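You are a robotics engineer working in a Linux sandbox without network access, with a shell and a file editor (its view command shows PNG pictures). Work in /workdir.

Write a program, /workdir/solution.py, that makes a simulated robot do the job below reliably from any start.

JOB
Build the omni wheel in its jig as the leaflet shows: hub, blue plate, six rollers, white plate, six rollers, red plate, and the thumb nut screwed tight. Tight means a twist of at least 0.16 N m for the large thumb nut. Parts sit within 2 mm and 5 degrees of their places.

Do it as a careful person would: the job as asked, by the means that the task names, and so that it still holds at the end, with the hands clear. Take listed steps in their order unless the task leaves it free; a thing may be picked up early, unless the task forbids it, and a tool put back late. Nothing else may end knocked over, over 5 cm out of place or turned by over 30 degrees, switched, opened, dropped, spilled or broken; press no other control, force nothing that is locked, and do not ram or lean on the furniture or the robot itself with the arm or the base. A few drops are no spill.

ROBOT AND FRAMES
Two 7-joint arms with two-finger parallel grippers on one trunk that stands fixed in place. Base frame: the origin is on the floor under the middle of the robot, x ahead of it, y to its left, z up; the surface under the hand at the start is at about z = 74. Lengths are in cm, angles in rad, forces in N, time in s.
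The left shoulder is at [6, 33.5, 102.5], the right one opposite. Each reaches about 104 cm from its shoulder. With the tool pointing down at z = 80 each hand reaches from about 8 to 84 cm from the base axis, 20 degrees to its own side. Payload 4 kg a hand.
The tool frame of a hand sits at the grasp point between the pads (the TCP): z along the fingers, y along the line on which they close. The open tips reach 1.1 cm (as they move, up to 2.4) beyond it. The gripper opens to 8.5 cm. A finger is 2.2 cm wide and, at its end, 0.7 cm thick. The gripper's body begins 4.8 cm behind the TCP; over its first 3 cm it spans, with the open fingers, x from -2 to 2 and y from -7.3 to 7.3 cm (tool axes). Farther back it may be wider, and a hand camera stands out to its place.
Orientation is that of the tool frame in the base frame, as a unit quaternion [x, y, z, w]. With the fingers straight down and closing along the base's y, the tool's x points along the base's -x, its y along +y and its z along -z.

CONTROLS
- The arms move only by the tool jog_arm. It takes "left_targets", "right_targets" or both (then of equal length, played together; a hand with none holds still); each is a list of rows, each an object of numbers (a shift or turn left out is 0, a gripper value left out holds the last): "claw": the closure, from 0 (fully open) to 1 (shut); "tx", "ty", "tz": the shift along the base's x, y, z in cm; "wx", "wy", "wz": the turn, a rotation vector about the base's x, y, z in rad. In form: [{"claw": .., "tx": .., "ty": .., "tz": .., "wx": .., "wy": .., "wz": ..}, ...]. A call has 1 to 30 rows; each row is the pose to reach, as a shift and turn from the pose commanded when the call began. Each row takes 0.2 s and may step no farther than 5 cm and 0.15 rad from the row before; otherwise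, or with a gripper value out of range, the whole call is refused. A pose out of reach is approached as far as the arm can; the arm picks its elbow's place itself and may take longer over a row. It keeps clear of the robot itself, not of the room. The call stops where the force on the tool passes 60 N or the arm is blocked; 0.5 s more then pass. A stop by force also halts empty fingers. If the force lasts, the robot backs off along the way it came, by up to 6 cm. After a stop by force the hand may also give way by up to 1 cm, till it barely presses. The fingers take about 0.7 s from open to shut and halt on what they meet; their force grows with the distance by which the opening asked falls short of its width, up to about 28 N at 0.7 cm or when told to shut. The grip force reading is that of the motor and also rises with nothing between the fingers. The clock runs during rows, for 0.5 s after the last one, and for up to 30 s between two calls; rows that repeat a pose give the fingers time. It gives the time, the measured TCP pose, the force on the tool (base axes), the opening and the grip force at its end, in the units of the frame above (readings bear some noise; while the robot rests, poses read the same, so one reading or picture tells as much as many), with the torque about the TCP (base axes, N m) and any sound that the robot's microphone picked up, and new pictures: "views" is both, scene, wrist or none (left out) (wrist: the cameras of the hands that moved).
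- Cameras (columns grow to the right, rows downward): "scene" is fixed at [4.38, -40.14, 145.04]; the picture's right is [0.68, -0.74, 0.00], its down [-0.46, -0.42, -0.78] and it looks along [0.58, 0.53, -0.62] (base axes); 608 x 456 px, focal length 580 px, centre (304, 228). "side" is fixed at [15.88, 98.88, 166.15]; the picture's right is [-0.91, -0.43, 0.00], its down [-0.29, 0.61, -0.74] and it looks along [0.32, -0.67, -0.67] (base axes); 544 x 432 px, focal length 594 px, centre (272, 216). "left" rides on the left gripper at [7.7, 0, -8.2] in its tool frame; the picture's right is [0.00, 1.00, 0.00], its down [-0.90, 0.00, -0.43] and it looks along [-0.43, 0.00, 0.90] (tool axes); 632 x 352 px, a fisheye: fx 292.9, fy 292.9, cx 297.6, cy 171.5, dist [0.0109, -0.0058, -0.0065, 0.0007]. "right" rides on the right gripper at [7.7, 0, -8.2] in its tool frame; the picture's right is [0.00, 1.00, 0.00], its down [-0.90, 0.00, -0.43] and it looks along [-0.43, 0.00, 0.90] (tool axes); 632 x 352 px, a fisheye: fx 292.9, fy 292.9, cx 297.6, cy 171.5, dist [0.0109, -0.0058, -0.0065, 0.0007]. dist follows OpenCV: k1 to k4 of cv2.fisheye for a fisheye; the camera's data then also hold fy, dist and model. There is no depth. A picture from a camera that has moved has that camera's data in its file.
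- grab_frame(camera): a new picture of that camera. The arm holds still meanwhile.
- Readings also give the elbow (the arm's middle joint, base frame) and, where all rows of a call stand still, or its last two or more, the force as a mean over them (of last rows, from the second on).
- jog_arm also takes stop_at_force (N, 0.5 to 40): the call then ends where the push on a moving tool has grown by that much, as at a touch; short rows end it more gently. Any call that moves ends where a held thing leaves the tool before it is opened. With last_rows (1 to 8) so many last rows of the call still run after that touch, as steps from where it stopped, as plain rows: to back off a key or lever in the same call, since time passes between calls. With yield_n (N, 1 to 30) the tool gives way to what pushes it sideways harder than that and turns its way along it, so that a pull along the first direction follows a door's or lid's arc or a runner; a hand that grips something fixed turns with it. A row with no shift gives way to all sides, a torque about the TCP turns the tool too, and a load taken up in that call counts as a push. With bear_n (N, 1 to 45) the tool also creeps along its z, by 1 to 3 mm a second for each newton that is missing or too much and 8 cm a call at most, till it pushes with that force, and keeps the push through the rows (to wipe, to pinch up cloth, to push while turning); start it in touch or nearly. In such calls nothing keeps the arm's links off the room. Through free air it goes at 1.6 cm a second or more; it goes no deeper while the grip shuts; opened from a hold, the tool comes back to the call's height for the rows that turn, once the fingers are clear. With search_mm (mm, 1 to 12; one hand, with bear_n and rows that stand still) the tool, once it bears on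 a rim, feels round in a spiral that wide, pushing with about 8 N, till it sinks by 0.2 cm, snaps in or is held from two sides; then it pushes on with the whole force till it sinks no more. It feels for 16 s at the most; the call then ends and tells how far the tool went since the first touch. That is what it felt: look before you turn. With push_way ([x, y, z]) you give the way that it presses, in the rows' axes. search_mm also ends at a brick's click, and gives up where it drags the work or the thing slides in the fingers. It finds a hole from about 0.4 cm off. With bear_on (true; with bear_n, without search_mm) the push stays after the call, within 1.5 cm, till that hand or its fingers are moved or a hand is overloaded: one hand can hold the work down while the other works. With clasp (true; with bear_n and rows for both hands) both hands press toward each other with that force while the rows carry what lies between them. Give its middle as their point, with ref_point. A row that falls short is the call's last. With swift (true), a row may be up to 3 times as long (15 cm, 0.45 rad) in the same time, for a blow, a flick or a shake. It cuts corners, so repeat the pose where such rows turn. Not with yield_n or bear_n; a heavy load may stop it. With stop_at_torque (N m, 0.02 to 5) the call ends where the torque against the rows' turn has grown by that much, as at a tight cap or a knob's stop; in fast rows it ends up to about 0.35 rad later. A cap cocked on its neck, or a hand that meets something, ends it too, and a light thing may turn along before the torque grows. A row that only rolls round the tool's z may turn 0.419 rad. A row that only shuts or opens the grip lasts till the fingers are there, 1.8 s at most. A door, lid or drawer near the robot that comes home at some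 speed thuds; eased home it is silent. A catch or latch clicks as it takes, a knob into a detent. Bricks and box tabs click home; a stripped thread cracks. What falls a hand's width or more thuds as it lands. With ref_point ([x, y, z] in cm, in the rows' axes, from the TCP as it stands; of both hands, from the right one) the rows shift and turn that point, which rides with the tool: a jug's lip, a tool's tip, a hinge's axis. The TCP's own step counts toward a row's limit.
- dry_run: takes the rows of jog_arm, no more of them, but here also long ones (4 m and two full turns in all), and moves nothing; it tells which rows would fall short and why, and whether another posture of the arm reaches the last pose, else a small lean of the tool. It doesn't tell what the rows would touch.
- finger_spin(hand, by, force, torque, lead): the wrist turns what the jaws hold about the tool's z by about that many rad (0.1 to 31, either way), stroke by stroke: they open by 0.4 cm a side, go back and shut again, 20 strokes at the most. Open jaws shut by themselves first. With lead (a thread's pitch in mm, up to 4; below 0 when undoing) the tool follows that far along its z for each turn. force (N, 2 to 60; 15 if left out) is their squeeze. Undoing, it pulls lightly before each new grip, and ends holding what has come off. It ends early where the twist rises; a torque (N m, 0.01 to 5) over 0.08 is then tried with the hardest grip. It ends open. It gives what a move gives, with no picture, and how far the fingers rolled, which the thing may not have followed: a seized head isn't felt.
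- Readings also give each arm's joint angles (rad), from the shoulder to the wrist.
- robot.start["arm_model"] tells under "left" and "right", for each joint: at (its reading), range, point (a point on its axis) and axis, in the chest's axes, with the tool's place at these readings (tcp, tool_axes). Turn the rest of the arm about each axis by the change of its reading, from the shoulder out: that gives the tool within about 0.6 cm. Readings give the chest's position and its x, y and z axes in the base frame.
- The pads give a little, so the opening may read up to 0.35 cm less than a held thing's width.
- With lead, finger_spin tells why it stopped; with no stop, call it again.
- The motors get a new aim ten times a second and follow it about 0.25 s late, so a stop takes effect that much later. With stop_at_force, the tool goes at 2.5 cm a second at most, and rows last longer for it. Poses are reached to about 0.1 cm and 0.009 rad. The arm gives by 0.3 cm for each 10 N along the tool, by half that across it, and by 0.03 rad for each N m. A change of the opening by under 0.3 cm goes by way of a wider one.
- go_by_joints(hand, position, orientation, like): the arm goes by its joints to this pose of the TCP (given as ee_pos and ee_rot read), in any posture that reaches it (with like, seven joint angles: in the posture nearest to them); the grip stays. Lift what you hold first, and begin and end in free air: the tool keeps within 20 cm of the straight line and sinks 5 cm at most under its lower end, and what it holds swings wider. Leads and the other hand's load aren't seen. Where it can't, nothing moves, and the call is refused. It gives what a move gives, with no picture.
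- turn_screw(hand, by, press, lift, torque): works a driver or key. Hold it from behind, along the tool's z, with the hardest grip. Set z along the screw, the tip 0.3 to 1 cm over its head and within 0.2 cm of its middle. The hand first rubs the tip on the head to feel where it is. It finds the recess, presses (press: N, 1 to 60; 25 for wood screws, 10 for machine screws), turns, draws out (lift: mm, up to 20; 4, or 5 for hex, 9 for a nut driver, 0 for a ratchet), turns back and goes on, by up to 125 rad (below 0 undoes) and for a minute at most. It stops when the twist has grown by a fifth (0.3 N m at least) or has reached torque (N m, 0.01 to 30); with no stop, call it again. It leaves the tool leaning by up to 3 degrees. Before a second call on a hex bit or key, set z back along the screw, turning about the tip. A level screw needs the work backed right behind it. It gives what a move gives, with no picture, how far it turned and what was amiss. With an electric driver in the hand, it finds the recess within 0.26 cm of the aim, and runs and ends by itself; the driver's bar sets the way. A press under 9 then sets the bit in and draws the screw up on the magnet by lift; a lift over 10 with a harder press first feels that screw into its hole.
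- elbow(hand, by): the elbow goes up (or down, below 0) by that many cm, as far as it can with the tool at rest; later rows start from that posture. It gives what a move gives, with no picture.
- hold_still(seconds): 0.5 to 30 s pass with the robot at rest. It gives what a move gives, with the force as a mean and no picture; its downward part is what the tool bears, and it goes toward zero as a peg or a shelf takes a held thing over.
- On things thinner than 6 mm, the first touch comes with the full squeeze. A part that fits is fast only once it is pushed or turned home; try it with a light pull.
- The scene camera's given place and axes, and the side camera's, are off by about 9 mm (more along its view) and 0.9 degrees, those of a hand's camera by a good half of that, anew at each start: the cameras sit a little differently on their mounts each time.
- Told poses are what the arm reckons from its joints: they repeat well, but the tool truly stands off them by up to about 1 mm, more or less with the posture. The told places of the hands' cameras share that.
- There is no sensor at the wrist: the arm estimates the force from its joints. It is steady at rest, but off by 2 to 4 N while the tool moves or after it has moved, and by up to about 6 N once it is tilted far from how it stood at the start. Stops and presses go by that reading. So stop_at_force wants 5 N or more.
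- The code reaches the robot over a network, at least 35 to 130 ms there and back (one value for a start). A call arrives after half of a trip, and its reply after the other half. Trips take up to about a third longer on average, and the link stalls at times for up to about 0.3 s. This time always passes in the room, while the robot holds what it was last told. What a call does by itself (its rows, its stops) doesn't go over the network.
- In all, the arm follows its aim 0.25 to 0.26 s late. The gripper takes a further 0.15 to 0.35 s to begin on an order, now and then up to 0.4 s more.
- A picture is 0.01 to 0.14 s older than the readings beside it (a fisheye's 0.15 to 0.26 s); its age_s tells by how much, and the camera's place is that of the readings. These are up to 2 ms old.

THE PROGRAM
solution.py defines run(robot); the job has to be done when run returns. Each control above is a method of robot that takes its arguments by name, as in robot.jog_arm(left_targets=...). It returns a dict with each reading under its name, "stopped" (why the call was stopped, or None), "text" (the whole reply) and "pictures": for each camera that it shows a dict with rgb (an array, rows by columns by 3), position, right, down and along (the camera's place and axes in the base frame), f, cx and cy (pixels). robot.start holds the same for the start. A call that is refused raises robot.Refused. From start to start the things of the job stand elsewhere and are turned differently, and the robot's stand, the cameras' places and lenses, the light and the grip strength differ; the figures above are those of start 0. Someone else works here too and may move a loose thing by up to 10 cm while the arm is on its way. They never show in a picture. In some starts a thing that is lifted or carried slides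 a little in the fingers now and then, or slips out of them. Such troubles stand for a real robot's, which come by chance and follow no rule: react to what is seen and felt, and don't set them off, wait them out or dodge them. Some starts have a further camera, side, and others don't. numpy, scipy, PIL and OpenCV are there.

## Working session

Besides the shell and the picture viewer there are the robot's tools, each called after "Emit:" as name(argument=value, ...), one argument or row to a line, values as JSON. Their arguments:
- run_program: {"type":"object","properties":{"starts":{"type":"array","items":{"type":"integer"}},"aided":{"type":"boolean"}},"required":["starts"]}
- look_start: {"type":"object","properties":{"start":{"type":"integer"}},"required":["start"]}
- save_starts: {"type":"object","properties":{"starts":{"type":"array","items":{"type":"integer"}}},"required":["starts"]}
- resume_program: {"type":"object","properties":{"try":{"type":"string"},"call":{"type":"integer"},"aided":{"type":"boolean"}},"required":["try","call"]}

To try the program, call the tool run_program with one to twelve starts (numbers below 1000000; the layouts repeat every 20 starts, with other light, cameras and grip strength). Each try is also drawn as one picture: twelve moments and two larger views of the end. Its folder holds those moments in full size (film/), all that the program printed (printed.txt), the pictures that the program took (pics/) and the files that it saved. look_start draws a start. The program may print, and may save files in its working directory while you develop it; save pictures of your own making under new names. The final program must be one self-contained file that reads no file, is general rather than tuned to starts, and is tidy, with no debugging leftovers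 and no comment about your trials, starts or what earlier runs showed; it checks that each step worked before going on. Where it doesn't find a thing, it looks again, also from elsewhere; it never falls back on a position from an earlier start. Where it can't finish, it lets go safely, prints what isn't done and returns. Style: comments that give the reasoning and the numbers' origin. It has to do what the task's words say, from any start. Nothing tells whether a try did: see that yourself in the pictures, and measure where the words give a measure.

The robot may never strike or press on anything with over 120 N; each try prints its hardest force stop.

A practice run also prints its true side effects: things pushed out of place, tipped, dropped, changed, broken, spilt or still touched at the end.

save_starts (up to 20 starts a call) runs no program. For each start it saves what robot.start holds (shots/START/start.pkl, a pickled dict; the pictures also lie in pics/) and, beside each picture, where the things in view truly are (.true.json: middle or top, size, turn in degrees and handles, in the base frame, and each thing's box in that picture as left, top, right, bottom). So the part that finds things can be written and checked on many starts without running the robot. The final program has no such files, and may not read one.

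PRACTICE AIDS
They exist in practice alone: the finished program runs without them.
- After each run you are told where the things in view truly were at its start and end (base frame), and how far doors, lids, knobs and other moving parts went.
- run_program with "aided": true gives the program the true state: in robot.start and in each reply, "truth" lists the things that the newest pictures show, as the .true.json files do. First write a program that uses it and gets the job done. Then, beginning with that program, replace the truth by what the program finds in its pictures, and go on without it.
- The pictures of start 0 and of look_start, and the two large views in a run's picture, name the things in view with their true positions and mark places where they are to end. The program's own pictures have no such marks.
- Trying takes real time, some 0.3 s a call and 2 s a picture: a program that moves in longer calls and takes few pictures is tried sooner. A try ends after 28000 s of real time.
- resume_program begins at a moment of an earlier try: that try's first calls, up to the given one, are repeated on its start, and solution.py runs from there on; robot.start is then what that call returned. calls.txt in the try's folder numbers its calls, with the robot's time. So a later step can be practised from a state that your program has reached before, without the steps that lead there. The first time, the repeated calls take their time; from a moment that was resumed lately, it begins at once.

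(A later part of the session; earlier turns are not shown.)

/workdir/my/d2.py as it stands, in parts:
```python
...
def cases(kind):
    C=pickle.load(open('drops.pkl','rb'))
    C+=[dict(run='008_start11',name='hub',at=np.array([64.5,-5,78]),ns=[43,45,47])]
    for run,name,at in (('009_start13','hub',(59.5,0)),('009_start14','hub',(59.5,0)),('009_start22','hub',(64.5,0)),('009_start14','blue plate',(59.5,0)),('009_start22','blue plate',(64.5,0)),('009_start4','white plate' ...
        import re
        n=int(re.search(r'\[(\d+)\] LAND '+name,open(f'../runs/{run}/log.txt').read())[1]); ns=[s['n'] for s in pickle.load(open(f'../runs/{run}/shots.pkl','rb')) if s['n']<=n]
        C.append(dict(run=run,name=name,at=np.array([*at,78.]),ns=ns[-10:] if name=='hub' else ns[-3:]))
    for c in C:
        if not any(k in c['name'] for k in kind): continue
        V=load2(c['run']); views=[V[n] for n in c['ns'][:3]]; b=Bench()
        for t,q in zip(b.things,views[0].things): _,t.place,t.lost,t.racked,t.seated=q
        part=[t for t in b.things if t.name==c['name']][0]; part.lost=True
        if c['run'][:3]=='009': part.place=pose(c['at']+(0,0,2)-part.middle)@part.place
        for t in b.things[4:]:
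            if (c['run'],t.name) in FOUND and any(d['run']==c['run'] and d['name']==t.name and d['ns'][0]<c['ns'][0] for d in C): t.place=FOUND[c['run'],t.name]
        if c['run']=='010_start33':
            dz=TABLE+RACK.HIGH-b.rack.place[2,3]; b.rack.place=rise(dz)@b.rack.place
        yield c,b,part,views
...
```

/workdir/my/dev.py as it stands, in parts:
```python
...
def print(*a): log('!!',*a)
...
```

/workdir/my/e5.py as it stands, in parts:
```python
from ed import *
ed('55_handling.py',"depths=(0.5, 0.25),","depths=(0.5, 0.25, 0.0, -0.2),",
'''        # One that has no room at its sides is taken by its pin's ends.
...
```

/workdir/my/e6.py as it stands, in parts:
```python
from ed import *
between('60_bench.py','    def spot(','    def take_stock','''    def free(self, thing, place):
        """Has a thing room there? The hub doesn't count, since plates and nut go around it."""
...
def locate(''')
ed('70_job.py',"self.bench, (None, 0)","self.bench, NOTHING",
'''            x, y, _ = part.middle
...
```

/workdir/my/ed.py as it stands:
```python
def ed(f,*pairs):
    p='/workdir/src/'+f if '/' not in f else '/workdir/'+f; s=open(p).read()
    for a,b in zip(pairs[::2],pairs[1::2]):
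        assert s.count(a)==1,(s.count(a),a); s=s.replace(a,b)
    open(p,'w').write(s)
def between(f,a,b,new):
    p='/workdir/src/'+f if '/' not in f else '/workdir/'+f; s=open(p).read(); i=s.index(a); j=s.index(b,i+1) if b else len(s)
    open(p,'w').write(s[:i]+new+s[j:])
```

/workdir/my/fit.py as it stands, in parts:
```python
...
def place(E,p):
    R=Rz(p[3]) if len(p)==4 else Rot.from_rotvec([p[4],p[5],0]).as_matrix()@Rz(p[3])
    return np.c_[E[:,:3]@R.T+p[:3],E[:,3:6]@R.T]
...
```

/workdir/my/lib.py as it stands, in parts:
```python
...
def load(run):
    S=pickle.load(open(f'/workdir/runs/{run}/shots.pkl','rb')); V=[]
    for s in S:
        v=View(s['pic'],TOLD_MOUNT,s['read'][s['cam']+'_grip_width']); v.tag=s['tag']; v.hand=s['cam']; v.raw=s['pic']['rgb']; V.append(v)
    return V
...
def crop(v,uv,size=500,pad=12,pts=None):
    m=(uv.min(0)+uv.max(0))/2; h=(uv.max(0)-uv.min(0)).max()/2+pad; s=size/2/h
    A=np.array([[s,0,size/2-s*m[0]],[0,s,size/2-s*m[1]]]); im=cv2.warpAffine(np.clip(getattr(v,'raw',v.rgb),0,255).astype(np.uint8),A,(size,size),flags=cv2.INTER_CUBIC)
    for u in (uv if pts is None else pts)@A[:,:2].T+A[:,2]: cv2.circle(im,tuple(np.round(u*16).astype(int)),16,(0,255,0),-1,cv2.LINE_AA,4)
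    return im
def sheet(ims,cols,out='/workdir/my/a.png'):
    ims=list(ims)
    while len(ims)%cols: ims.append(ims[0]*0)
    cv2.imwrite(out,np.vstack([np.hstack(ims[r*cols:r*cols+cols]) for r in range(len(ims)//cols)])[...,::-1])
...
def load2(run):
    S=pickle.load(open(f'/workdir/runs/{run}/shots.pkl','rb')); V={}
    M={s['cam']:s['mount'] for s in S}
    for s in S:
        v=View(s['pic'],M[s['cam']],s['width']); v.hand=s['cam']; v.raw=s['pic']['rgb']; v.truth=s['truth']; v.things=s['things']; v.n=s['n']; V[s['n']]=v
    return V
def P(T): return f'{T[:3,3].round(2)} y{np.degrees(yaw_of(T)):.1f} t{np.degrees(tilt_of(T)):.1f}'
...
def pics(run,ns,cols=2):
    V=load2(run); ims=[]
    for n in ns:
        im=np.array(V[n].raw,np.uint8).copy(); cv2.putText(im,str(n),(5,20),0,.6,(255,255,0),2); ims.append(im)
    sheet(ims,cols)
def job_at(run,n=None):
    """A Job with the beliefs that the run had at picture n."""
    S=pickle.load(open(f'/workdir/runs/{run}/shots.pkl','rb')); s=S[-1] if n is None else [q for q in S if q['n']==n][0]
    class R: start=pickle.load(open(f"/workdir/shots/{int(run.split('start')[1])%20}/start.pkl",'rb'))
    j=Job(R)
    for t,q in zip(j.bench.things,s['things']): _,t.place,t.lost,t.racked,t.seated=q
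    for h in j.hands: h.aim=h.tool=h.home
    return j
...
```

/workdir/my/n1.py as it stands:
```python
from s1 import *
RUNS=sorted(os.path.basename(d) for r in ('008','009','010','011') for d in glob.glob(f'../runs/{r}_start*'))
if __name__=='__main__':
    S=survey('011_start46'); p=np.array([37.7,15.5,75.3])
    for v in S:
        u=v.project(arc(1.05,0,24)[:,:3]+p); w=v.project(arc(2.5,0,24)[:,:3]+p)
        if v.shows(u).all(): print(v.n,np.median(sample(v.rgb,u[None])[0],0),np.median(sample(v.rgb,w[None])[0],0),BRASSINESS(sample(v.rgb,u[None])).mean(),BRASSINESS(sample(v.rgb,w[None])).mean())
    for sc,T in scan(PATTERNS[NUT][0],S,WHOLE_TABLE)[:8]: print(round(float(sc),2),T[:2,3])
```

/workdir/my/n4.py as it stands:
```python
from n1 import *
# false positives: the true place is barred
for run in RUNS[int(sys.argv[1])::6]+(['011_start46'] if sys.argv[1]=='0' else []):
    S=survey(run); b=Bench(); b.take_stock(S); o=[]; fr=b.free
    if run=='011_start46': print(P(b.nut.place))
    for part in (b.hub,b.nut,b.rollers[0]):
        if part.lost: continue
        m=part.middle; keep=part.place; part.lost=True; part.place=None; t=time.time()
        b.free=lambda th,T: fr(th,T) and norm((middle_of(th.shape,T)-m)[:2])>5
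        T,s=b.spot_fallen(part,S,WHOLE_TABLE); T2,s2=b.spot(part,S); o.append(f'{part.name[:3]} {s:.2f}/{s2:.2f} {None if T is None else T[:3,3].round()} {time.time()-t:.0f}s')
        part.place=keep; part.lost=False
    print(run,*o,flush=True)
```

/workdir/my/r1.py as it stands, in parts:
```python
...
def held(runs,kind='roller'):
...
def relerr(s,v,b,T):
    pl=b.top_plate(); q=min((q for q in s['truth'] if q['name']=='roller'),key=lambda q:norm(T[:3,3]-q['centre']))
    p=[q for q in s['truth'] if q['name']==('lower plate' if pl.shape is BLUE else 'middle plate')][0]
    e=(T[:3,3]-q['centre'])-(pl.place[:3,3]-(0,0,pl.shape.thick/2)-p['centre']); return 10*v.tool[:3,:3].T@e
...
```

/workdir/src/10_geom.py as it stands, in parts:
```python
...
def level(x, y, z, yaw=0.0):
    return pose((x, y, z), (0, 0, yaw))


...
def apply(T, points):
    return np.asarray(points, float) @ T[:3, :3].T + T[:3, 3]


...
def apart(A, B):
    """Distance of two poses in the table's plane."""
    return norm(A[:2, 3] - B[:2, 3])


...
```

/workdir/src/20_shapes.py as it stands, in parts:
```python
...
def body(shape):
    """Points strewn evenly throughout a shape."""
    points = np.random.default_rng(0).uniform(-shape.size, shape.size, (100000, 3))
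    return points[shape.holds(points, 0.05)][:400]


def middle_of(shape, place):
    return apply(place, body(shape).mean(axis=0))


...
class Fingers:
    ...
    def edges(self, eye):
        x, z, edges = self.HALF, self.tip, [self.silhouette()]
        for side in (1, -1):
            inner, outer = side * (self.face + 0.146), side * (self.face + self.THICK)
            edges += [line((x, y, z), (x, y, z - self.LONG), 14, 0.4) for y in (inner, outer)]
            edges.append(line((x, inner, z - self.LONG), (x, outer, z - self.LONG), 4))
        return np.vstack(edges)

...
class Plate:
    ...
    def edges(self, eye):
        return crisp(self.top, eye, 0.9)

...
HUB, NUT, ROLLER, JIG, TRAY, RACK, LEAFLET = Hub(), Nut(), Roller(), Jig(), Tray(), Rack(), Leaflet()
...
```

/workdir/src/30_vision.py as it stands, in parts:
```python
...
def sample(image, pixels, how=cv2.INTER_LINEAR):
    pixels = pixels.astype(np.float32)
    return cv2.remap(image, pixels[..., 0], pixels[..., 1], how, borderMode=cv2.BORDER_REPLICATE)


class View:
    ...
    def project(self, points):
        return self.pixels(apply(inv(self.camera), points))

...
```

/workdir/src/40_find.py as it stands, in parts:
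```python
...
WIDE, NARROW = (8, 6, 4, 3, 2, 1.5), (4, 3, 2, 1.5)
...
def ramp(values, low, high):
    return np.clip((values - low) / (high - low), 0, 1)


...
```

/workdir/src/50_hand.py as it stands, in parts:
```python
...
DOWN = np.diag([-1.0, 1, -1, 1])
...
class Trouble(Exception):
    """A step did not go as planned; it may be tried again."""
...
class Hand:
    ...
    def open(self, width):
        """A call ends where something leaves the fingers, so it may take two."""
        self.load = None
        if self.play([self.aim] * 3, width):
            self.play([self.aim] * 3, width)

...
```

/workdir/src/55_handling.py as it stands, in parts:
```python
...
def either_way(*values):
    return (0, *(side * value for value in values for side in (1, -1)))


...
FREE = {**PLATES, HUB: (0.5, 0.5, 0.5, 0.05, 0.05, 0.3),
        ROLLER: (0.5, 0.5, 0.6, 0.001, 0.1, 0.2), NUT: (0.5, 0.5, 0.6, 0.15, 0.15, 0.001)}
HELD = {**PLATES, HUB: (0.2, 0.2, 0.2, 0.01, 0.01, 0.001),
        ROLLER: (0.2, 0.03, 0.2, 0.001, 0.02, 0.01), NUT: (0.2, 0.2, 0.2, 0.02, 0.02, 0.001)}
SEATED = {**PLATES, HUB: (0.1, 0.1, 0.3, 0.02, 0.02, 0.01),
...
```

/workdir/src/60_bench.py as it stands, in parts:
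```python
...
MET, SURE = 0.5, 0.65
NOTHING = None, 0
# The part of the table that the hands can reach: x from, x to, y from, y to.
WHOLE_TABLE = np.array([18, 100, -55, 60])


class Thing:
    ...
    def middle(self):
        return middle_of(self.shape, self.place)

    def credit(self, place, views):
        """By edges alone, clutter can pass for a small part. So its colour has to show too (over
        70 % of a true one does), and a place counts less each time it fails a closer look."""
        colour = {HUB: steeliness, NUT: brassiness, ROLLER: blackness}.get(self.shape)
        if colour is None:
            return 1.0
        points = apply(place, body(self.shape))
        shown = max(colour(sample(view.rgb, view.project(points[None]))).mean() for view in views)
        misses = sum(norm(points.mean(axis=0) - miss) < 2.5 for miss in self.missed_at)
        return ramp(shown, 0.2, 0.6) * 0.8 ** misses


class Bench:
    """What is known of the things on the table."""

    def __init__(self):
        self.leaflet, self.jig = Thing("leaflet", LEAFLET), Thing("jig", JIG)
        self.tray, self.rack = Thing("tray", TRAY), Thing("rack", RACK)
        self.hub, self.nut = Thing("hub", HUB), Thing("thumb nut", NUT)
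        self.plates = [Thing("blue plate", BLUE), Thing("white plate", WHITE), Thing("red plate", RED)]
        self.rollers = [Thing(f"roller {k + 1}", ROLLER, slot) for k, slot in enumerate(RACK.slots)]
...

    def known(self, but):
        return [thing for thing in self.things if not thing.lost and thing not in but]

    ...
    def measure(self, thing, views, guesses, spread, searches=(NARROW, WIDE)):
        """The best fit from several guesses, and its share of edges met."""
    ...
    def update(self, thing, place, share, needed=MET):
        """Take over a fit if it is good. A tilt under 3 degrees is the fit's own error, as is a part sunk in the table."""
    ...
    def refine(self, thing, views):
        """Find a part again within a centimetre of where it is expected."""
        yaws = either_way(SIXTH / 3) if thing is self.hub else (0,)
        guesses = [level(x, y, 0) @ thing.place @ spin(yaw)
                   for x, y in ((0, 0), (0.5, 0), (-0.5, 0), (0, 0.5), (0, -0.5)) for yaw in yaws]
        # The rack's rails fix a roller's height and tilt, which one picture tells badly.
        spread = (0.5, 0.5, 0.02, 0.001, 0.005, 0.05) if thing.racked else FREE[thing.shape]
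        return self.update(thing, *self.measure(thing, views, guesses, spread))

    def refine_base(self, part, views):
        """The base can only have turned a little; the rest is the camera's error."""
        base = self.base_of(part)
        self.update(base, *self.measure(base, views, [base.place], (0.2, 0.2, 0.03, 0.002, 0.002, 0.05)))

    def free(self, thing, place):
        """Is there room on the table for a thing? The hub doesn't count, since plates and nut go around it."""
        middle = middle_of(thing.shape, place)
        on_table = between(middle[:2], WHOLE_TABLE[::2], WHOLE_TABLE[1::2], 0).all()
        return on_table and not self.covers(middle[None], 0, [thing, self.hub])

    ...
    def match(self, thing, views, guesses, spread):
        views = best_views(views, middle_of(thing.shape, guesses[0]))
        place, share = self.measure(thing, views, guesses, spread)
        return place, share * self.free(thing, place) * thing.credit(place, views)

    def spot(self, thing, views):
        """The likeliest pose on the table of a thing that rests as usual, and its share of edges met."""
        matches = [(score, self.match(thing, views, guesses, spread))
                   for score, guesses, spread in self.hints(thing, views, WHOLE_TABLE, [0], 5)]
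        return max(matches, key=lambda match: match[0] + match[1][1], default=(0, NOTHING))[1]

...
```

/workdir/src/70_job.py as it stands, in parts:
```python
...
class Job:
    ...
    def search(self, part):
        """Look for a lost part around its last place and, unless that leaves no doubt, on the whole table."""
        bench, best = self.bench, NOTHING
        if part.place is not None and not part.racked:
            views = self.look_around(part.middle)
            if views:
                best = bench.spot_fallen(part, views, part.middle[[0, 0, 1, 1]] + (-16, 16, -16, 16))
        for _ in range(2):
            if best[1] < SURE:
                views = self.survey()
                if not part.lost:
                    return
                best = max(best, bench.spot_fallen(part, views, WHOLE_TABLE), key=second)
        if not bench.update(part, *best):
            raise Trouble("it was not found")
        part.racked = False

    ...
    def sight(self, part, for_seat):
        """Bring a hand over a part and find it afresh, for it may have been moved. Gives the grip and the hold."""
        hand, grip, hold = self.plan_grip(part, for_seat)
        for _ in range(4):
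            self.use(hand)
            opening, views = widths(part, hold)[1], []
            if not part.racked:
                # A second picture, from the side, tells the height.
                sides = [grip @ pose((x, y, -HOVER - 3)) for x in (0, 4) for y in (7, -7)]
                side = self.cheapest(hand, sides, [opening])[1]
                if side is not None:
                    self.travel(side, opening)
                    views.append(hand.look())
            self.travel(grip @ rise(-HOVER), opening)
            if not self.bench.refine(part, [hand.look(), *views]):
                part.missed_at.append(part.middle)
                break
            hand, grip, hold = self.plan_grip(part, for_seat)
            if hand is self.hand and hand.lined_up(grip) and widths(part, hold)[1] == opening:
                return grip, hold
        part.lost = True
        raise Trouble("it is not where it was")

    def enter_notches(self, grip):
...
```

View /workdir/my/a.png

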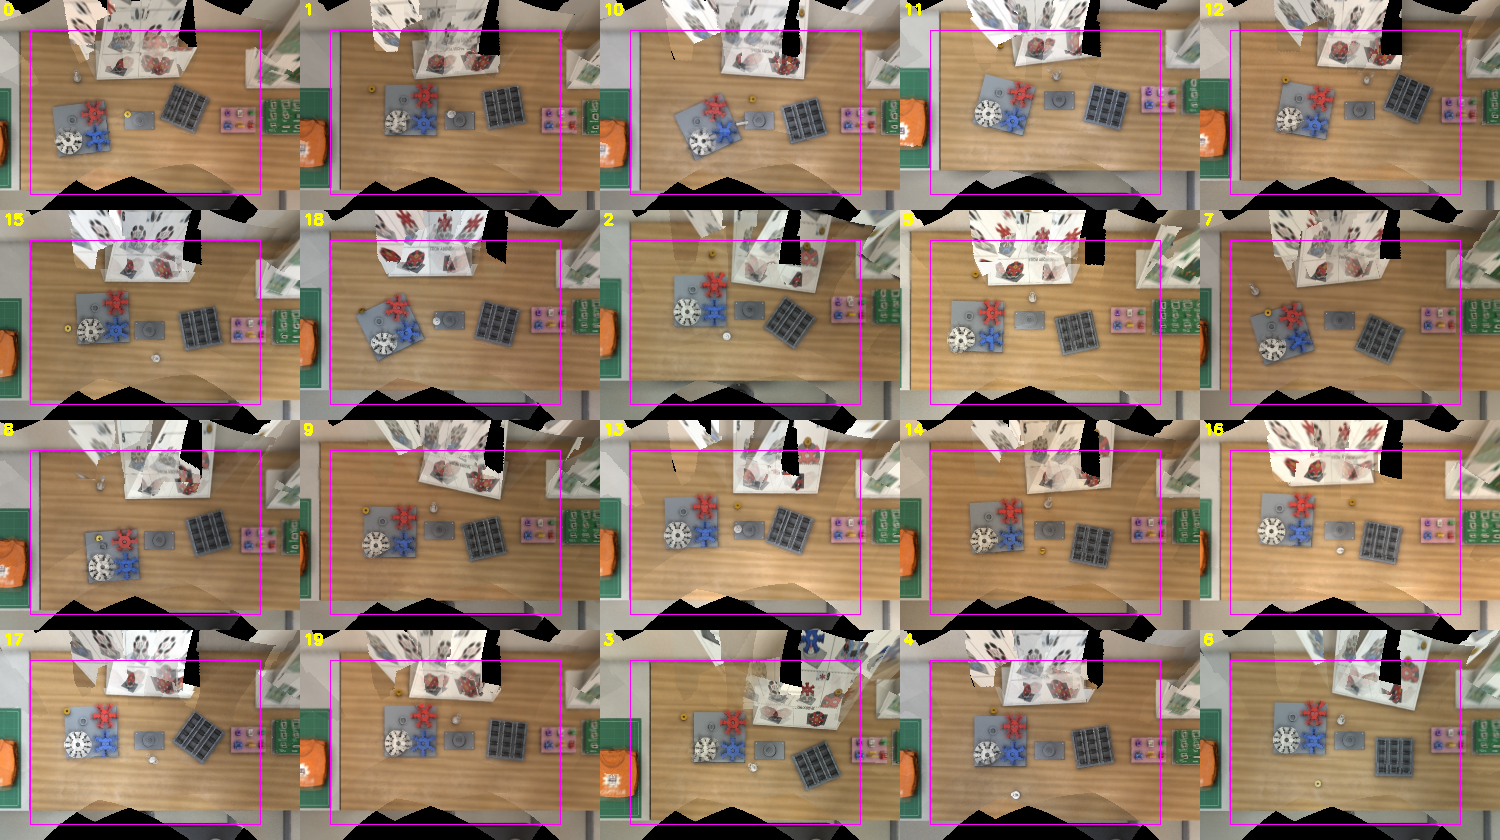

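```bash
cd /workdir/my && python - <<'E'
from ed import *
ed('60_bench.py','''# The part of the table that the hands can reach: x from, x to, y from, y to.
WHOLE_TABLE = np.array([18, 100, -55, 60])
''','','''    def known(self, but):
''','''    def area(self):
        """Where things are looked for: x from, x to, y from, y to. At first that is all that the hands
        can reach; around the jig it ends short of the table's edges and of the next job's things."""
        if self.jig.lost:
            return np.array([18, 100, -55, 60])
        return self.jig.place[[0, 0, 1, 1], 3] + (-33, 38, -45, 57)

    def known(self, but):
''','''        middle = middle_of(thing.shape, place)
        on_table = between(middle[:2], WHOLE_TABLE[::2], WHOLE_TABLE[1::2], 0).all()
''','''        middle, area = middle_of(thing.shape, place), self.area()
        on_table = between(middle[:2], area[::2], area[1::2], 0).all()
''','views, WHOLE_TABLE, [0], 5)]','views, self.area(), [0], 5)]')
ed('70_job.py','views, WHOLE_TABLE)','views, bench.area())')
E
sed -i 's/S,WHOLE_TABLE)/S,b.area())/' n4.py
awk '/^\[(17[0-9]|18[0-9]|19[0-9]|20[0-9]|21[0-9]|22[0-9]|23[0-9]|24[0-9]|25[0-9])\]/' ../runs/011_start53/log.txt | cut -c1-210
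```

```text
[171] settle (-0.3,-0.3,-0.1)a(0.0,0.0,0.0) (-0.4,-0.2,-0.2)a(0.2,0.2,0.1) (0.5,0.3,-0.2)a(0.4,0.2,0.2) (0.4,0.3,-0.2)a(0.1,0.0,0.3) (-0.3,-0.3,-0.0)a(-0.2,-0.2,0.4)
[182] settle (-0.2,-0.6,0.2)a(0.0,0.0,0.0) (-0.9,0.6,0.3)a(0.1,0.4,-0.1) (0.9,-0.1,0.2)a(0.6,-0.0,-0.3) (-0.5,-0.7,-0.0)a(0.0,0.0,-0.4) (0.4,1.0,0.3)a(0.3,0.5,-0.4) (-0.4,-0.6,-0.1)a(0.1,-0.1,-0.6) (-0.4,-0.5,-
[185] width 5.48
[185] == ['white plate'] 313s
[188] held 0.45 (0.0,0.0,0.0) (0.0,0.0,0.0) err(-1,0,6) tt0 base 0.22
[190] held 0.44 (0.0,0.0,0.0) (0.0,0.0,0.0) err(-0,0,6) tt0 base 0.23
[197] settle (-0.0,-0.1,3.1)a(-0.0,-0.1,3.1) (-0.1,-0.3,-2.2)a(-0.1,-0.3,-2.2) (0.4,0.2,-0.6)a(-0.1,-0.1,-0.9) (0.5,0.3,-0.5)a(-0.3,-0.2,-0.5) (-0.4,-0.2,0.2)a(-0.5,-0.4,-0.3) (-0.5,-0.3,0.0)a(-0.3,-0.3,-0.4) (
[199]    > jog_arm stopped in row 12 (left hand): FORCE
[200]    > jog_arm the left tool went since the first touch: [-0.21, 0.17, 0.08] stopped in row 3 (left hand): it sank and bears again, or is held from two sides
[201]    > jog_arm stopped in row 6 (left hand): FORCE
[202]    > jog_arm the left tool went since the first touch: [0.05, -0.07, 0.0]
[203]    > jog_arm stopped in row 4 (left hand): FORCE
[204]    > jog_arm the left tool went since the first touch: [0.06, -0.04, 0.0]
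[204] insert True (-0.6,-0.3,7.0) lean0
[207] check white plate True 1.00 (0.0,-0.8,1.5)mm(-0.3,-0.0,-0.8) err(1,0,-1) tt0 twist-0.1
[207] == ['roller 7'] 383s
[210] refine roller 7 0.50 (57.01,-19.79,76.25) y71.4 t0.0 err(-1,-0,0) tt90
[210] !! roller 7: it is not where it was
[210] == ['roller 7'] 391s
[225] spot leaflet True 0.99 (77.73,-12.99,74.36) y-0.3 t0.3 
[225] spot rack True 0.86 (59.22,-20.17,76.22) y69.8 t0.1 
[225] spot red plate True 0.78 (70.09,22.15,76.92) y1.8 t0.7 err(-1,-2,1) tt0
[225] spot tray True 0.97 (63.13,28.75,75.01) y91.8 t0.1 
[225] spot thumb nut True 0.80 (71.20,5.87,75.38) y-59.8 t3.5 
[225] survey [np.float64(0.91), np.float64(0.96)]
[225] spot_fallen roller 7 True 0.86 (57.13,-19.42,76.26) y70.2 t0.3 err(-1,-0,1) tt90
[225] check roller 7 False 0.86 (-79.6,126.9,-27.0)mm(0.2,0.3,-78.9) err(-26,7,25) tt90 twist-0.9
[225] == ['roller 7'] 420s
[230] refine roller 7 0.66 (57.20,-19.32,76.38) y70.8 t3.5 err(-0,1,2) tt90
[230] grip right lean3 roll2.2 hold(-0.00,0.00,1.86)
[232] width 2.11
[232] == ['roller 7'] 446s
[234] held 0.86 (-1.8,-0.1,2.8) (0.0,0.6,0.4) err(-0,-2,-2) tt93 base 0.95
[243] settle (0.1,0.4,-0.2)a(0.0,0.0,0.0) (0.1,0.5,-0.0)a(-0.1,-0.2,0.1) (0.1,0.5,-0.0)a(-0.1,-0.5,0.1) (-0.5,-1.0,-0.3)a(-0.2,-0.8,0.1) (0.1,0.6,0.1)a(0.1,-0.1,0.3) (0.1,0.6,0.2)a(0.0,-0.5,0.2) (0.1,0.6,0.2)a(
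[244] insert True (-0.1,0.3,7.6) lean1
[247] !! roller 7: it does not show in its seat
[247] == ['roller 7'] 465s
[253] spot_fallen roller 7 True 0.84 (54.36,-0.03,79.37) y-90.4 t13.2 err(-0,-0,-1) tt106
[253] check roller 7 False 0.84 (1.4,0.2,4.2)mm(-0.0,13.2,0.7) err(-1,1,-5) tt106 twist-1.1
[253] == ['roller 7'] 481s
[257] refine roller 7 0.84 (54.39,0.04,79.45) y-90.7 t16.6 err(-0,0,-0) tt106
[257] grip right lean8 roll5.2 hold(0.00,0.00,1.86)
[259] width 2.11
[259] == ['roller 7'] 496s
```

```bash
cd /workdir/my && grep -n "white" ../runs/011_start53/log.txt | cut -c1-150; python -c "
from lib import *
V=load2('011_start53'); print([n for n in V if 155<n<250]); pics('011_start53',[n for n in V if 160<n<211][-5:]+[247],2)
for n in (188,190,207): print([ (q['centre'],q['tilt']) for q in V[n].truth if 'middle' in q['name']],P(V[n].tool@DOWN),V[n].fingers.tip)"
```

```text
5:[17] spot white plate True 0.94 (56.63,35.46,78.49) y1.8 t0.3 err(-2,-0,1) tt0
88:[150] == ['white plate'] 268s
89:[156] refine white plate 0.99 (56.74,35.48,78.49) y1.8 t0.2 err(-1,-0,1) tt0
95:[185] == ['white plate'] 313s
106:[207] check white plate True 1.00 (0.0,-0.8,1.5)mm(-0.3,-0.0,-0.8) err(1,0,-1) tt0 twist-0.1
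[156, 188, 190, 207, 210, 212, 214, 216, 219, 221, 223, 225, 228, 230, 234, 247, 249]
[([59.6, 0.0, 81.8], 0)] [59.56 -0.03 84.22] y29.9 t0.2 1.9528162789567496
[([59.6, 0.0, 81.8], 0)] [59.56 -0.01 84.23] y29.9 t0.1 1.9528162789567496
[([59.5, 0.0, 78.0], 0)] [59.4  -0.13 84.1 ] y29.7 t0.0 1.7780632697043757
```

View /workdir/my/a.png

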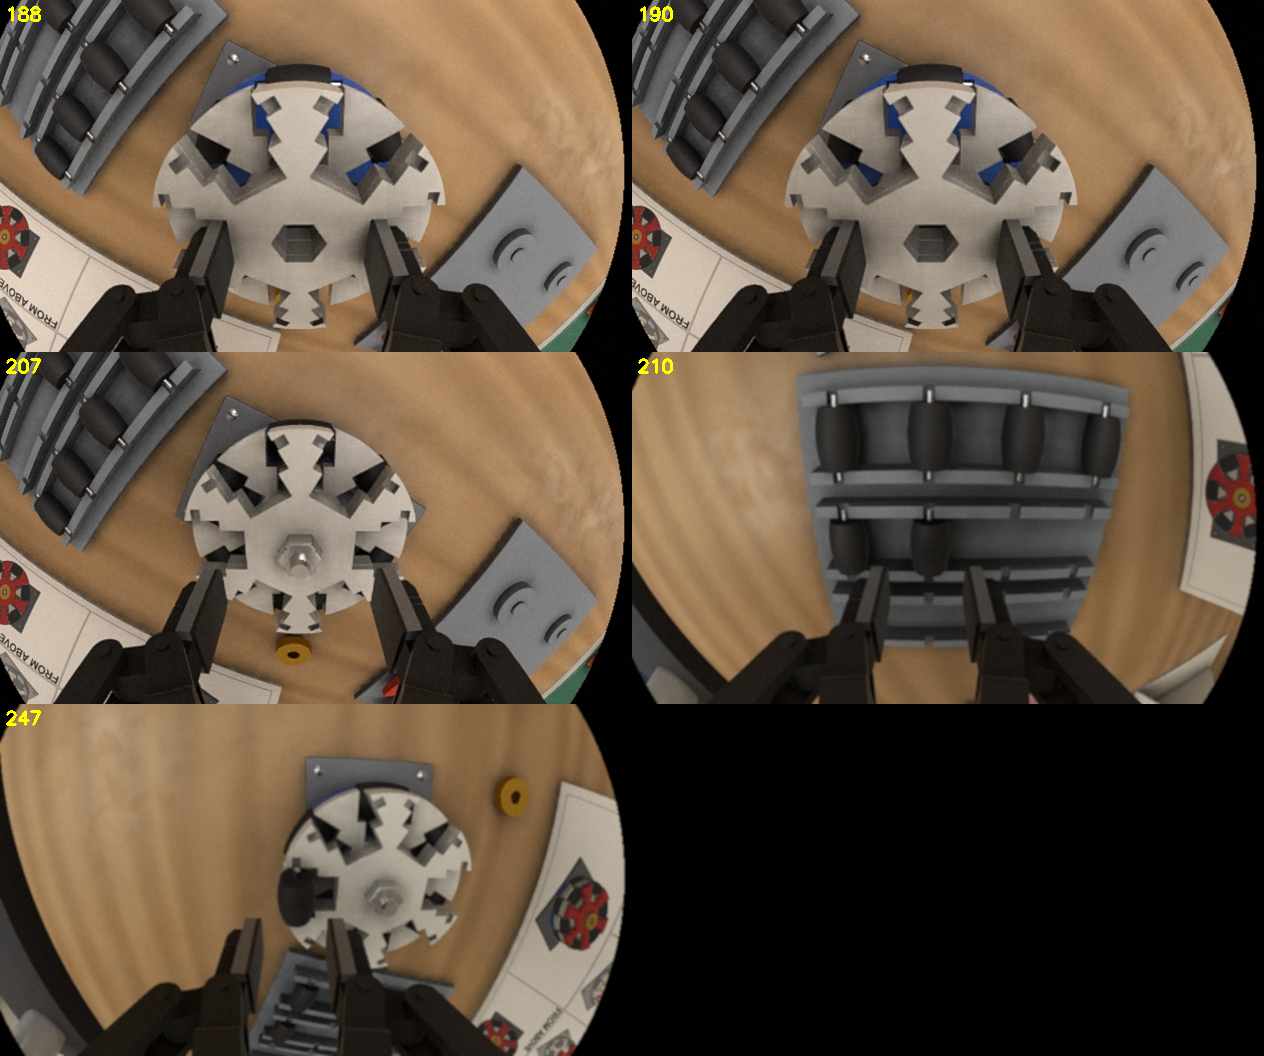

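```bash
cd /workdir/my && cat r1.py; python - <<'E'
from lib import *
run='011_start53'; V=load2(run); S={s['n']:s for s in pickle.load(open(f'../runs/{run}/shots.pkl','rb'))}; ims=[]
def show(v,T,sh=ROLLER,g=2.0):
    e=sh.edges((inv(T)@v.camera)[:3,3]); uv=v.project(apply(T,e[:,:3])); raw=v.raw; v.raw=np.asarray(raw)*g; im=crop(v,uv,400,22); v.raw=raw; return im
j=job_at(run,210); r=[t for t in j.bench.things if t.name=='roller 7'][0]
T,s=j.bench.measure(r,[V[210]],[r.place],(0.5, 0.5, 0.02, 0.001, 0.005, 0.05)); print(s); ims.append(show(V[210],T))
j=job_at(run,234); r=[t for t in j.bench.things if t.name=='roller 7'][0]; v=V[234]
for x in either_way(.25,.5,.75):
    T,s=j.bench.measure(r,[v],[v.tool@level(x,0,0)@S[234]['hold']],HELD[ROLLER],[NARROW]); print(x,round(s,2),10*((inv(v.tool)@T)-S[234]['hold'])[:3,3])
    if x==0: ims.append(show(v,T))
ims.append(show(v,v.tool@S[234]['hold']))
sheet(ims,3)
E
grep -E "held|refine roller" ../runs/011_start53/log.txt | cut -c1-100 | tail -22
```

```text
from lib import *
import os,sys
def held(runs,kind='roller'):
    for d in runs:
        run=os.path.basename(d); S=pickle.load(open(d+'/shots.pkl','rb')); M={s['cam']:s['mount'] for s in S}; prev=None
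        for s in S:
            if s['load'] and s['load'].startswith(kind) and s['load']!=prev and s['truth']:
                v=View(s['pic'],M[s['cam']],s['width']); v.raw=s['pic']['rgb']; b=Bench()
                for t,q in zip(b.things,s['things']): _,t.place,t.lost,t.racked,t.seated=q
                yield run,s,v,b,[t for t in b.things if t.name==s['load']][0]
            prev=s['load']
def relerr(s,v,b,T):
    pl=b.top_plate(); q=min((q for q in s['truth'] if q['name']=='roller'),key=lambda q:norm(T[:3,3]-q['centre']))
    p=[q for q in s['truth'] if q['name']==('lower plate' if pl.shape is BLUE else 'middle plate')][0]
    e=(T[:3,3]-q['centre'])-(pl.place[:3,3]-(0,0,pl.shape.thick/2)-p['centre']); return 10*v.tool[:3,:3].T@e
if __name__=='__main__':
    A={}
    for run,s,v,b,part in held(sorted(glob.glob('../runs/011_start*'))):
        b.refine_base(part,[v]); G=[v.tool@level(x,0,0)@s['hold'] for x in either_way(.25)]; r=[]
        for sz in (.2,.01):
            T,sh=b.measure(part,[v],G,(0.2,0.03,sz,0.001,0.02,0.01),[NARROW]); d=10*(inv(v.tool)@T-s['hold'])[:3,3]; e=relerr(s,v,b,T); r+=[d[0],d[2],e[0],e[2]]
        A.setdefault(run[9:]+s['cam'][0],[]).append(r)
    print('free: dx dz ex ez | fixed: dx dz ex ez')
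    for k,r in A.items(): print(k,len(r),np.median(r,0).round(1),np.std(r,0).round(1))
0.4358974358974359
0 0.86 [-1.807 -0.063  2.811]
0.25 0.8 [-1.66  -0.058  2.619]
-0.25 0.83 [-1.921 -0.071  2.961]
0.5 0.22 [ 7.862 -0.015 -2.751]
-0.5 0.85 [-1.881 -0.032  2.879]
0.75 0.26 [ 7.766 -0.038 -2.528]
-0.75 0.17 [-4.986  0.262  1.928]
[190] held 0.44 (0.0,0.0,0.0) (0.0,0.0,0.0) err(-0,0,6) tt0 base 0.23
[200]    > jog_arm the left tool went since the first touch: [-0.21, 0.17, 0.08] stopped in row 3 (l
[210] refine roller 7 0.50 (57.01,-19.79,76.25) y71.4 t0.0 err(-1,-0,0) tt90
[230] refine roller 7 0.66 (57.20,-19.32,76.38) y70.8 t3.5 err(-0,1,2) tt90
[234] held 0.86 (-1.8,-0.1,2.8) (0.0,0.6,0.4) err(-0,-2,-2) tt93 base 0.95
[257] refine roller 7 0.84 (54.39,0.04,79.45) y-90.7 t16.6 err(-0,0,-0) tt106
[261] held 0.91 (-0.4,-0.1,-0.3) (-0.1,0.1,0.4) err(0,1,-0) tt89 base 0.92
[272] held 0.89 (0.0,0.0,-0.1) (-0.0,0.0,0.2) err(-0,-0,-1) tt89 base 0.91
[280] held 0.94 (-0.0,0.0,-0.0) (-0.1,0.2,0.2) err(-0,0,-0) tt89 base 0.89
[293] held 0.86 (0.0,-0.0,-0.0) (0.0,0.1,-0.0) err(-0,-0,0) tt89 base 0.90
[300] refine roller 8 0.62 (52.84,-17.83,76.25) y69.8 t0.0 err(-1,-0,0) tt90
[304] held 0.86 (-0.9,-0.1,0.1) (-0.0,-0.0,0.2) err(0,0,0) tt90 base 0.94
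[314] refine roller 9 0.75 (67.85,-16.94,76.25) y70.3 t0.0 err(-0,-0,0) tt90
[318] held 0.89 (-1.0,-0.1,0.3) (0.0,0.1,0.2) err(-0,-0,0) tt90 base 0.90
[326] refine roller 10 0.78 (63.54,-15.34,76.25) y70.9 t0.0 err(0,-0,0) tt90
[330] held 0.86 (-0.5,0.0,0.4) (-0.0,-0.0,0.5) err(-0,-0,-0) tt90 base 0.95
[344] refine roller 11 0.70 (59.24,-13.78,76.25) y70.0 t0.0 err(0,-1,0) tt90
[349] held 0.77 (-0.8,0.0,-0.3) (-0.0,0.1,-0.0) err(-0,-0,-0) tt90 base 0.92
[357] refine roller 12 0.59 (54.91,-12.18,76.25) y70.6 t0.0 err(0,-1,1) tt90
[361] held 0.80 (-0.2,-0.1,-0.2) (-0.0,-0.0,0.6) err(-0,-0,0) tt90 base 0.93
[393] held 0.96 (-0.9,0.0,0.0) (0.0,0.2,-0.0) err(0,-0,0) tt0 base 0.23
[411] held 0.68 (-0.4,-0.1,0.0) (-0.8,-0.5,0.0)  base 0.91
```

View /workdir/my/a.png

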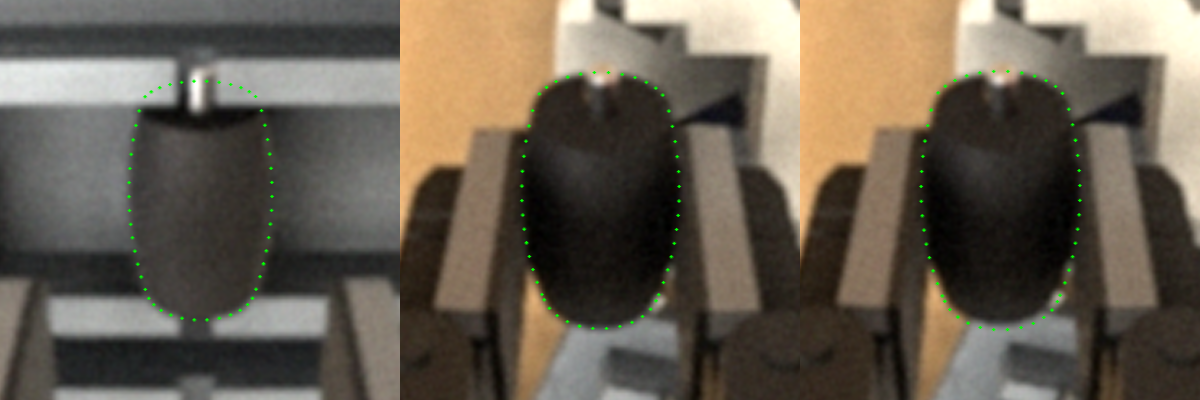

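```bash
cd /workdir/my && cat > r2.py <<'E'
from r1 import *
R=[]
for run,s,v,b,part in held(sorted(glob.glob('../runs/01[01]_start*'))):
    b.refine_base(part,[v]); G=[v.tool@level(x,0,0)@s['hold'] for x in either_way(.25)]; r=[]
    for sz in (.2,.1,.06,.03):
        T,sh=b.measure(part,[v],G,(0.2,0.03,sz,0.001,0.02,0.01),[NARROW]); r+=[relerr(s,v,b,T)[0]]
    e=relerr(s,v,b,v.tool@s['hold']); R.append(r+[e[0],e[2]])
    if abs(np.array(R[-1])).max()>1.7: print(run,s['n'],np.round(R[-1],1))
R=np.array(R); print(len(R),R.mean(0),R.std(0),(abs(R)>1).mean(0))
E
cat > r3.py <<'E'
from lib import *
import os
F=[];E=[]
for d in sorted(glob.glob('../runs/011_start*')):
    run=os.path.basename(d); V=load2(run)
    for n,v in V.items():
        if abs(v.tool[2,3]-82)>1.5: continue
        b=Bench()
        for t,q in zip(b.things,v.things): _,t.place,t.lost,t.racked,t.seated=q
        r=[t for t in b.rollers if t.racked and not t.lost and apart(t.place,v.tool)<1]
        if not r: continue
        r=r[0]; out=[]
        def go(T):
            G=[level(x,y,0)@T for x,y in ((0,0),(.5,0),(-.5,0),(0,.5),(0,-.5))]
            return b.measure(r,[v],G,(0.5,0.5,0.02,0.001,0.005,0.05))[1]
        F.append(go(r.place))
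        for o in b.rollers:
            T=r.place@inv(r.slot)@o.slot
            if o.seated and apart(T,r.place)<6.5: E.append(go(T))
print(len(F),np.percentile(F,[0,2,10,50]),len(E),np.percentile(E,[50,90,98,100]))
E
python r2.py > o0 2>&1 & python r3.py; wait; cat o0
```

```text
120 [0.5   0.583 0.631 0.775] 170 [0.215 0.379 0.464 0.512]
011_start11 103 [-0.3 -0.5 -0.8 -1.2 -3.3  1.7]
011_start44 147 [ 0.7  0.5  0.2 -0.2  0.7  2. ]
011_start44 463 [ 0.  -0.2 -0.4 -0.8 -0.6  1.7]
011_start44 479 [ 0.1 -0.1 -0.4 -0.8 -0.3  1.7]
011_start46 162 [-0.4 -0.5 -0.6 -0.7 -0.9  2. ]
011_start53 97 [-0.  -0.1 -0.6 -0.9  2.3  0.4]
011_start53 234 [-1.7 -1.1 -0.6  0.1  0.1 -0.5]
011_start54 91 [ 0.1 -0.3 -0.8 -1.5  2.2  2.4]
011_start54 316 [-0.1 -0.3 -0.6 -1.1 -1.2  1.8]
011_start54 368 [-0.3  0.   0.4  0.9  0.1 -2.1]
130 [-0.079 -0.204 -0.375 -0.586 -0.31   0.645] [0.488 0.437 0.417 0.461 0.7   0.618] [0.046 0.054 0.069 0.185 0.154 0.246]
```

```bash
cd /workdir/my && python - <<'E'
from ed import *
between('60_bench.py','    def credit(','class Bench:','''    def weigh(self, place, share, views):
        """By edges alone, clutter can pass for a small part. So its colour has to show too (over 70 %
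        of a true one does), and a fit's margin is halved for each time that the part was missed there."""
        colour = {HUB: steeliness, NUT: brassiness, ROLLER: blackness}.get(self.shape)
        points = apply(place, body(self.shape))
        if colour:
            share *= ramp(max(colour(sample(view.rgb, view.project(points[None]))).mean() for view in views), 0.2, 0.6)
        misses = sum(norm(points.mean(axis=0) - miss) < 2.5 for miss in self.missed_at)
        return min(share, MET + (share - MET) / 2 ** misses)

    def miss(self, why):
        self.missed_at.append(self.middle)
        self.lost = True
        raise Trouble(why)


''')
ed('60_bench.py','return place, share * self.free(thing, place) * thing.credit(place, views)','return place, self.free(thing, place) * thing.weigh(place, share, views)',
'''        # The rack's rails fix a roller's height and tilt, which one picture tells badly.
        spread = (0.5, 0.5, 0.02, 0.001, 0.005, 0.05) if thing.racked else FREE[thing.shape]
        return self.update(thing, *self.measure(thing, views, guesses, spread))
''','''        if thing.racked:
            # The rails fix a roller's height and tilt. In the hand's shade it hardly stands out from the rack.
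            return self.update(thing, *self.measure(thing, views, guesses, (0.5, 0.5, 0.02, 0.001, 0.005, 0.05)), 0.44)
        return self.update(thing, *self.measure(thing, views, guesses, FREE[thing.shape]))
''')
ed('55_handling.py','ROLLER: (0.2, 0.03, 0.2,','ROLLER: (0.2, 0.03, 0.1,')
ed('70_job.py','''                part.missed_at.append(part.middle)
''','','''        part.lost = True
        raise Trouble("it is not where it was")
''','''        return part.miss("it is not where it was")
''')
E
awk '/^\[(15[0-9]|16[0-9]|17[0-9]|18[0-9]|19[0-9]|20[0-9]|21[0-9])\]/' ../runs/011_start11/log.txt | cut -c1-150; echo; awk '/^\[(28[0-9]|29[0-9]|30[0-9]|31[0-9])\]/' ../runs/011_start12/log.txt | cut -c1-200
```

```text
[157] settle (0.0,0.4,-0.2)a(0.0,0.0,0.0) (0.1,0.5,-0.0)a(-0.0,-0.2,0.1) (0.1,0.5,-0.1)a(-0.1,-0.5,0.1) (-0.2,-0.6,-0.1)a(-0.2,-0.8,0.2) (-0.3,-0.5,-0
[158] insert True (-0.3,-0.1,8.3) lean0
[161] check roller 5 True 0.90 (0.1,0.1,0.4)mm(0.0,-0.3,0.3) err(-0,-0,0) tt90 twist-0.5
[161] == ['roller 6'] 307s
[163] refine roller 6 0.75 (63.35,-28.90,76.25) y77.3 t0.0 err(-0,-1,0) tt90
[163] grip right lean0 roll1.9 hold(-0.00,0.00,1.86)
[165] width 2.12
[165] == ['roller 6'] 317s
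[167] held 0.80 (1.0,-0.0,-1.0) (-0.0,-0.2,0.5) err(-1,-0,1) tt89 base 0.95
[173] settle (-0.4,-0.5,0.0)a(0.0,0.0,0.0) (-0.5,-0.5,0.0)a(0.3,0.3,-0.0) (-0.3,0.8,-0.2)a(0.6,0.6,-0.0) (0.6,-0.9,-0.3)a(0.8,0.1,0.1) (0.6,0.5,0.5)a(
[174] insert True (-0.0,-0.1,9.5) lean0
[177] check roller 6 True 0.88 (0.3,0.2,0.4)mm(0.0,-0.3,0.2) err(-0,-1,0) tt90 twist-0.5
[177] == ['white plate'] 332s
[182] refine white plate 0.99 (57.64,30.82,78.48) y45.3 t0.2 err(0,1,1) tt0
[182] grip left lean0 roll0.3 hold(-0.00,-0.00,0.57)
[187] settle (0.3,-0.2,-0.3)a(0.0,0.0,0.0) (0.4,-0.2,-0.2)a(-0.2,0.1,0.2) (-0.5,0.1,0.3)a(-0.4,0.3,0.3) (0.2,-0.1,0.7)a(-0.1,0.2,0.1)
[190] width 5.48
[190] == ['white plate'] 354s
[191]    > jog_arm stopped in row 8 (left hand): the held thing left the tool
[191] !! white plate: it slipped out of the fingers
[191] == ['white plate'] 356s
[197] spot_fallen white plate True 0.99 (58.87,25.21,78.21) y-72.2 t7.6 err(0,1,0) tt8
[197] check white plate False 0.99 (-290.2,97.1,-9.4)mm(1.7,7.4,-11.6) err(59,-301,9) tt8 twist-0.5
[197] == ['white plate'] 369s
[201] refine white plate 0.13 (58.49,25.28,78.26) y-71.5 t7.5 err(-16,-25,0) tt8
[201] !! white plate: it is not where it was
[201] == ['white plate'] 376s
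[207] spot_fallen white plate True 0.99 (60.56,27.83,78.20) y-72.0 t7.9 err(0,0,0) tt8
[207] check white plate False 0.99 (-304.7,124.8,-9.5)mm(-3.2,7.2,-11.2) err(43,-327,9) tt8 twist-0.5
[207] == ['white plate'] 388s
[211] refine white plate 0.99 (60.60,27.84,78.21) y-72.1 t7.9 err(1,0,0) tt8
[211] grip left lean8 roll0.5 hold(-0.00,-0.00,0.57)
[217] settle (0.4,0.3,0.0)a(0.0,0.0,0.0) (-0.1,-0.7,0.0)a(-0.2,-0.2,-0.0) (0.4,0.1,-0.1)a(-0.2,0.3,-0.0) (0.4,-0.0,-0.2)a(-0.4,0.2,0.0) (0.4,-0.0,-0.2

[281] held 0.89 (1.0,-0.0,-0.9) (-0.0,-0.5,0.3) err(-0,-0,1) tt90 base 0.99
[282] settle (-0.2,0.1,-0.1)a(0.0,0.0,0.0)
[283] insert True (-0.1,-0.0,8.9) lean1
[286] check roller 12 True 0.90 (0.1,-0.0,0.0)mm(0.0,-0.1,-0.1) err(-0,-0,0) tt90 twist-1.0
[286] == ['red plate'] 473s
[291] refine red plate 0.97 (64.77,14.43,76.90) y50.1 t0.2 err(-0,-1,0) tt0
[291] grip left lean0 roll0.7 hold(-0.00,-0.00,1.17)
[296] settle (-0.7,-0.6,0.7)a(0.0,0.0,0.0) (0.3,-0.3,-0.3)a(0.4,0.3,-0.4) (0.2,-0.4,-0.3)a(0.2,0.5,-0.2) (-0.0,-0.1,0.6)a(0.1,0.7,-0.0)
[299] width 6.77
[301] !! red plate: the grip missed
[301] == ['red plate'] 498s
[305] refine red plate 0.98 (64.61,14.67,76.91) y50.4 t0.2 err(-1,-0,1) tt0
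[305] grip left lean0 roll0.7 hold(-0.00,-0.00,1.17)
[312] settle (0.4,-0.1,-0.2)a(0.0,0.0,0.0) (0.5,-0.1,-0.0)a(-0.3,0.1,0.1) (0.5,-0.1,-0.1)a(-0.6,0.1,0.2) (-0.4,-0.3,0.2)a(-0.9,0.2,0.2) (-0.5,-0.2,0.1)a(-0.7,0.3,0.1) (0.0,0.4,-0.1)a(-0.4,0.5,0.1)
[315] width 5.47
[315] == ['red plate'] 515s
[317] held 0.93 (-0.4,0.0,-0.4) (-0.6,0.1,-0.0) err(-0,-0,0) tt0 base 0.28
```

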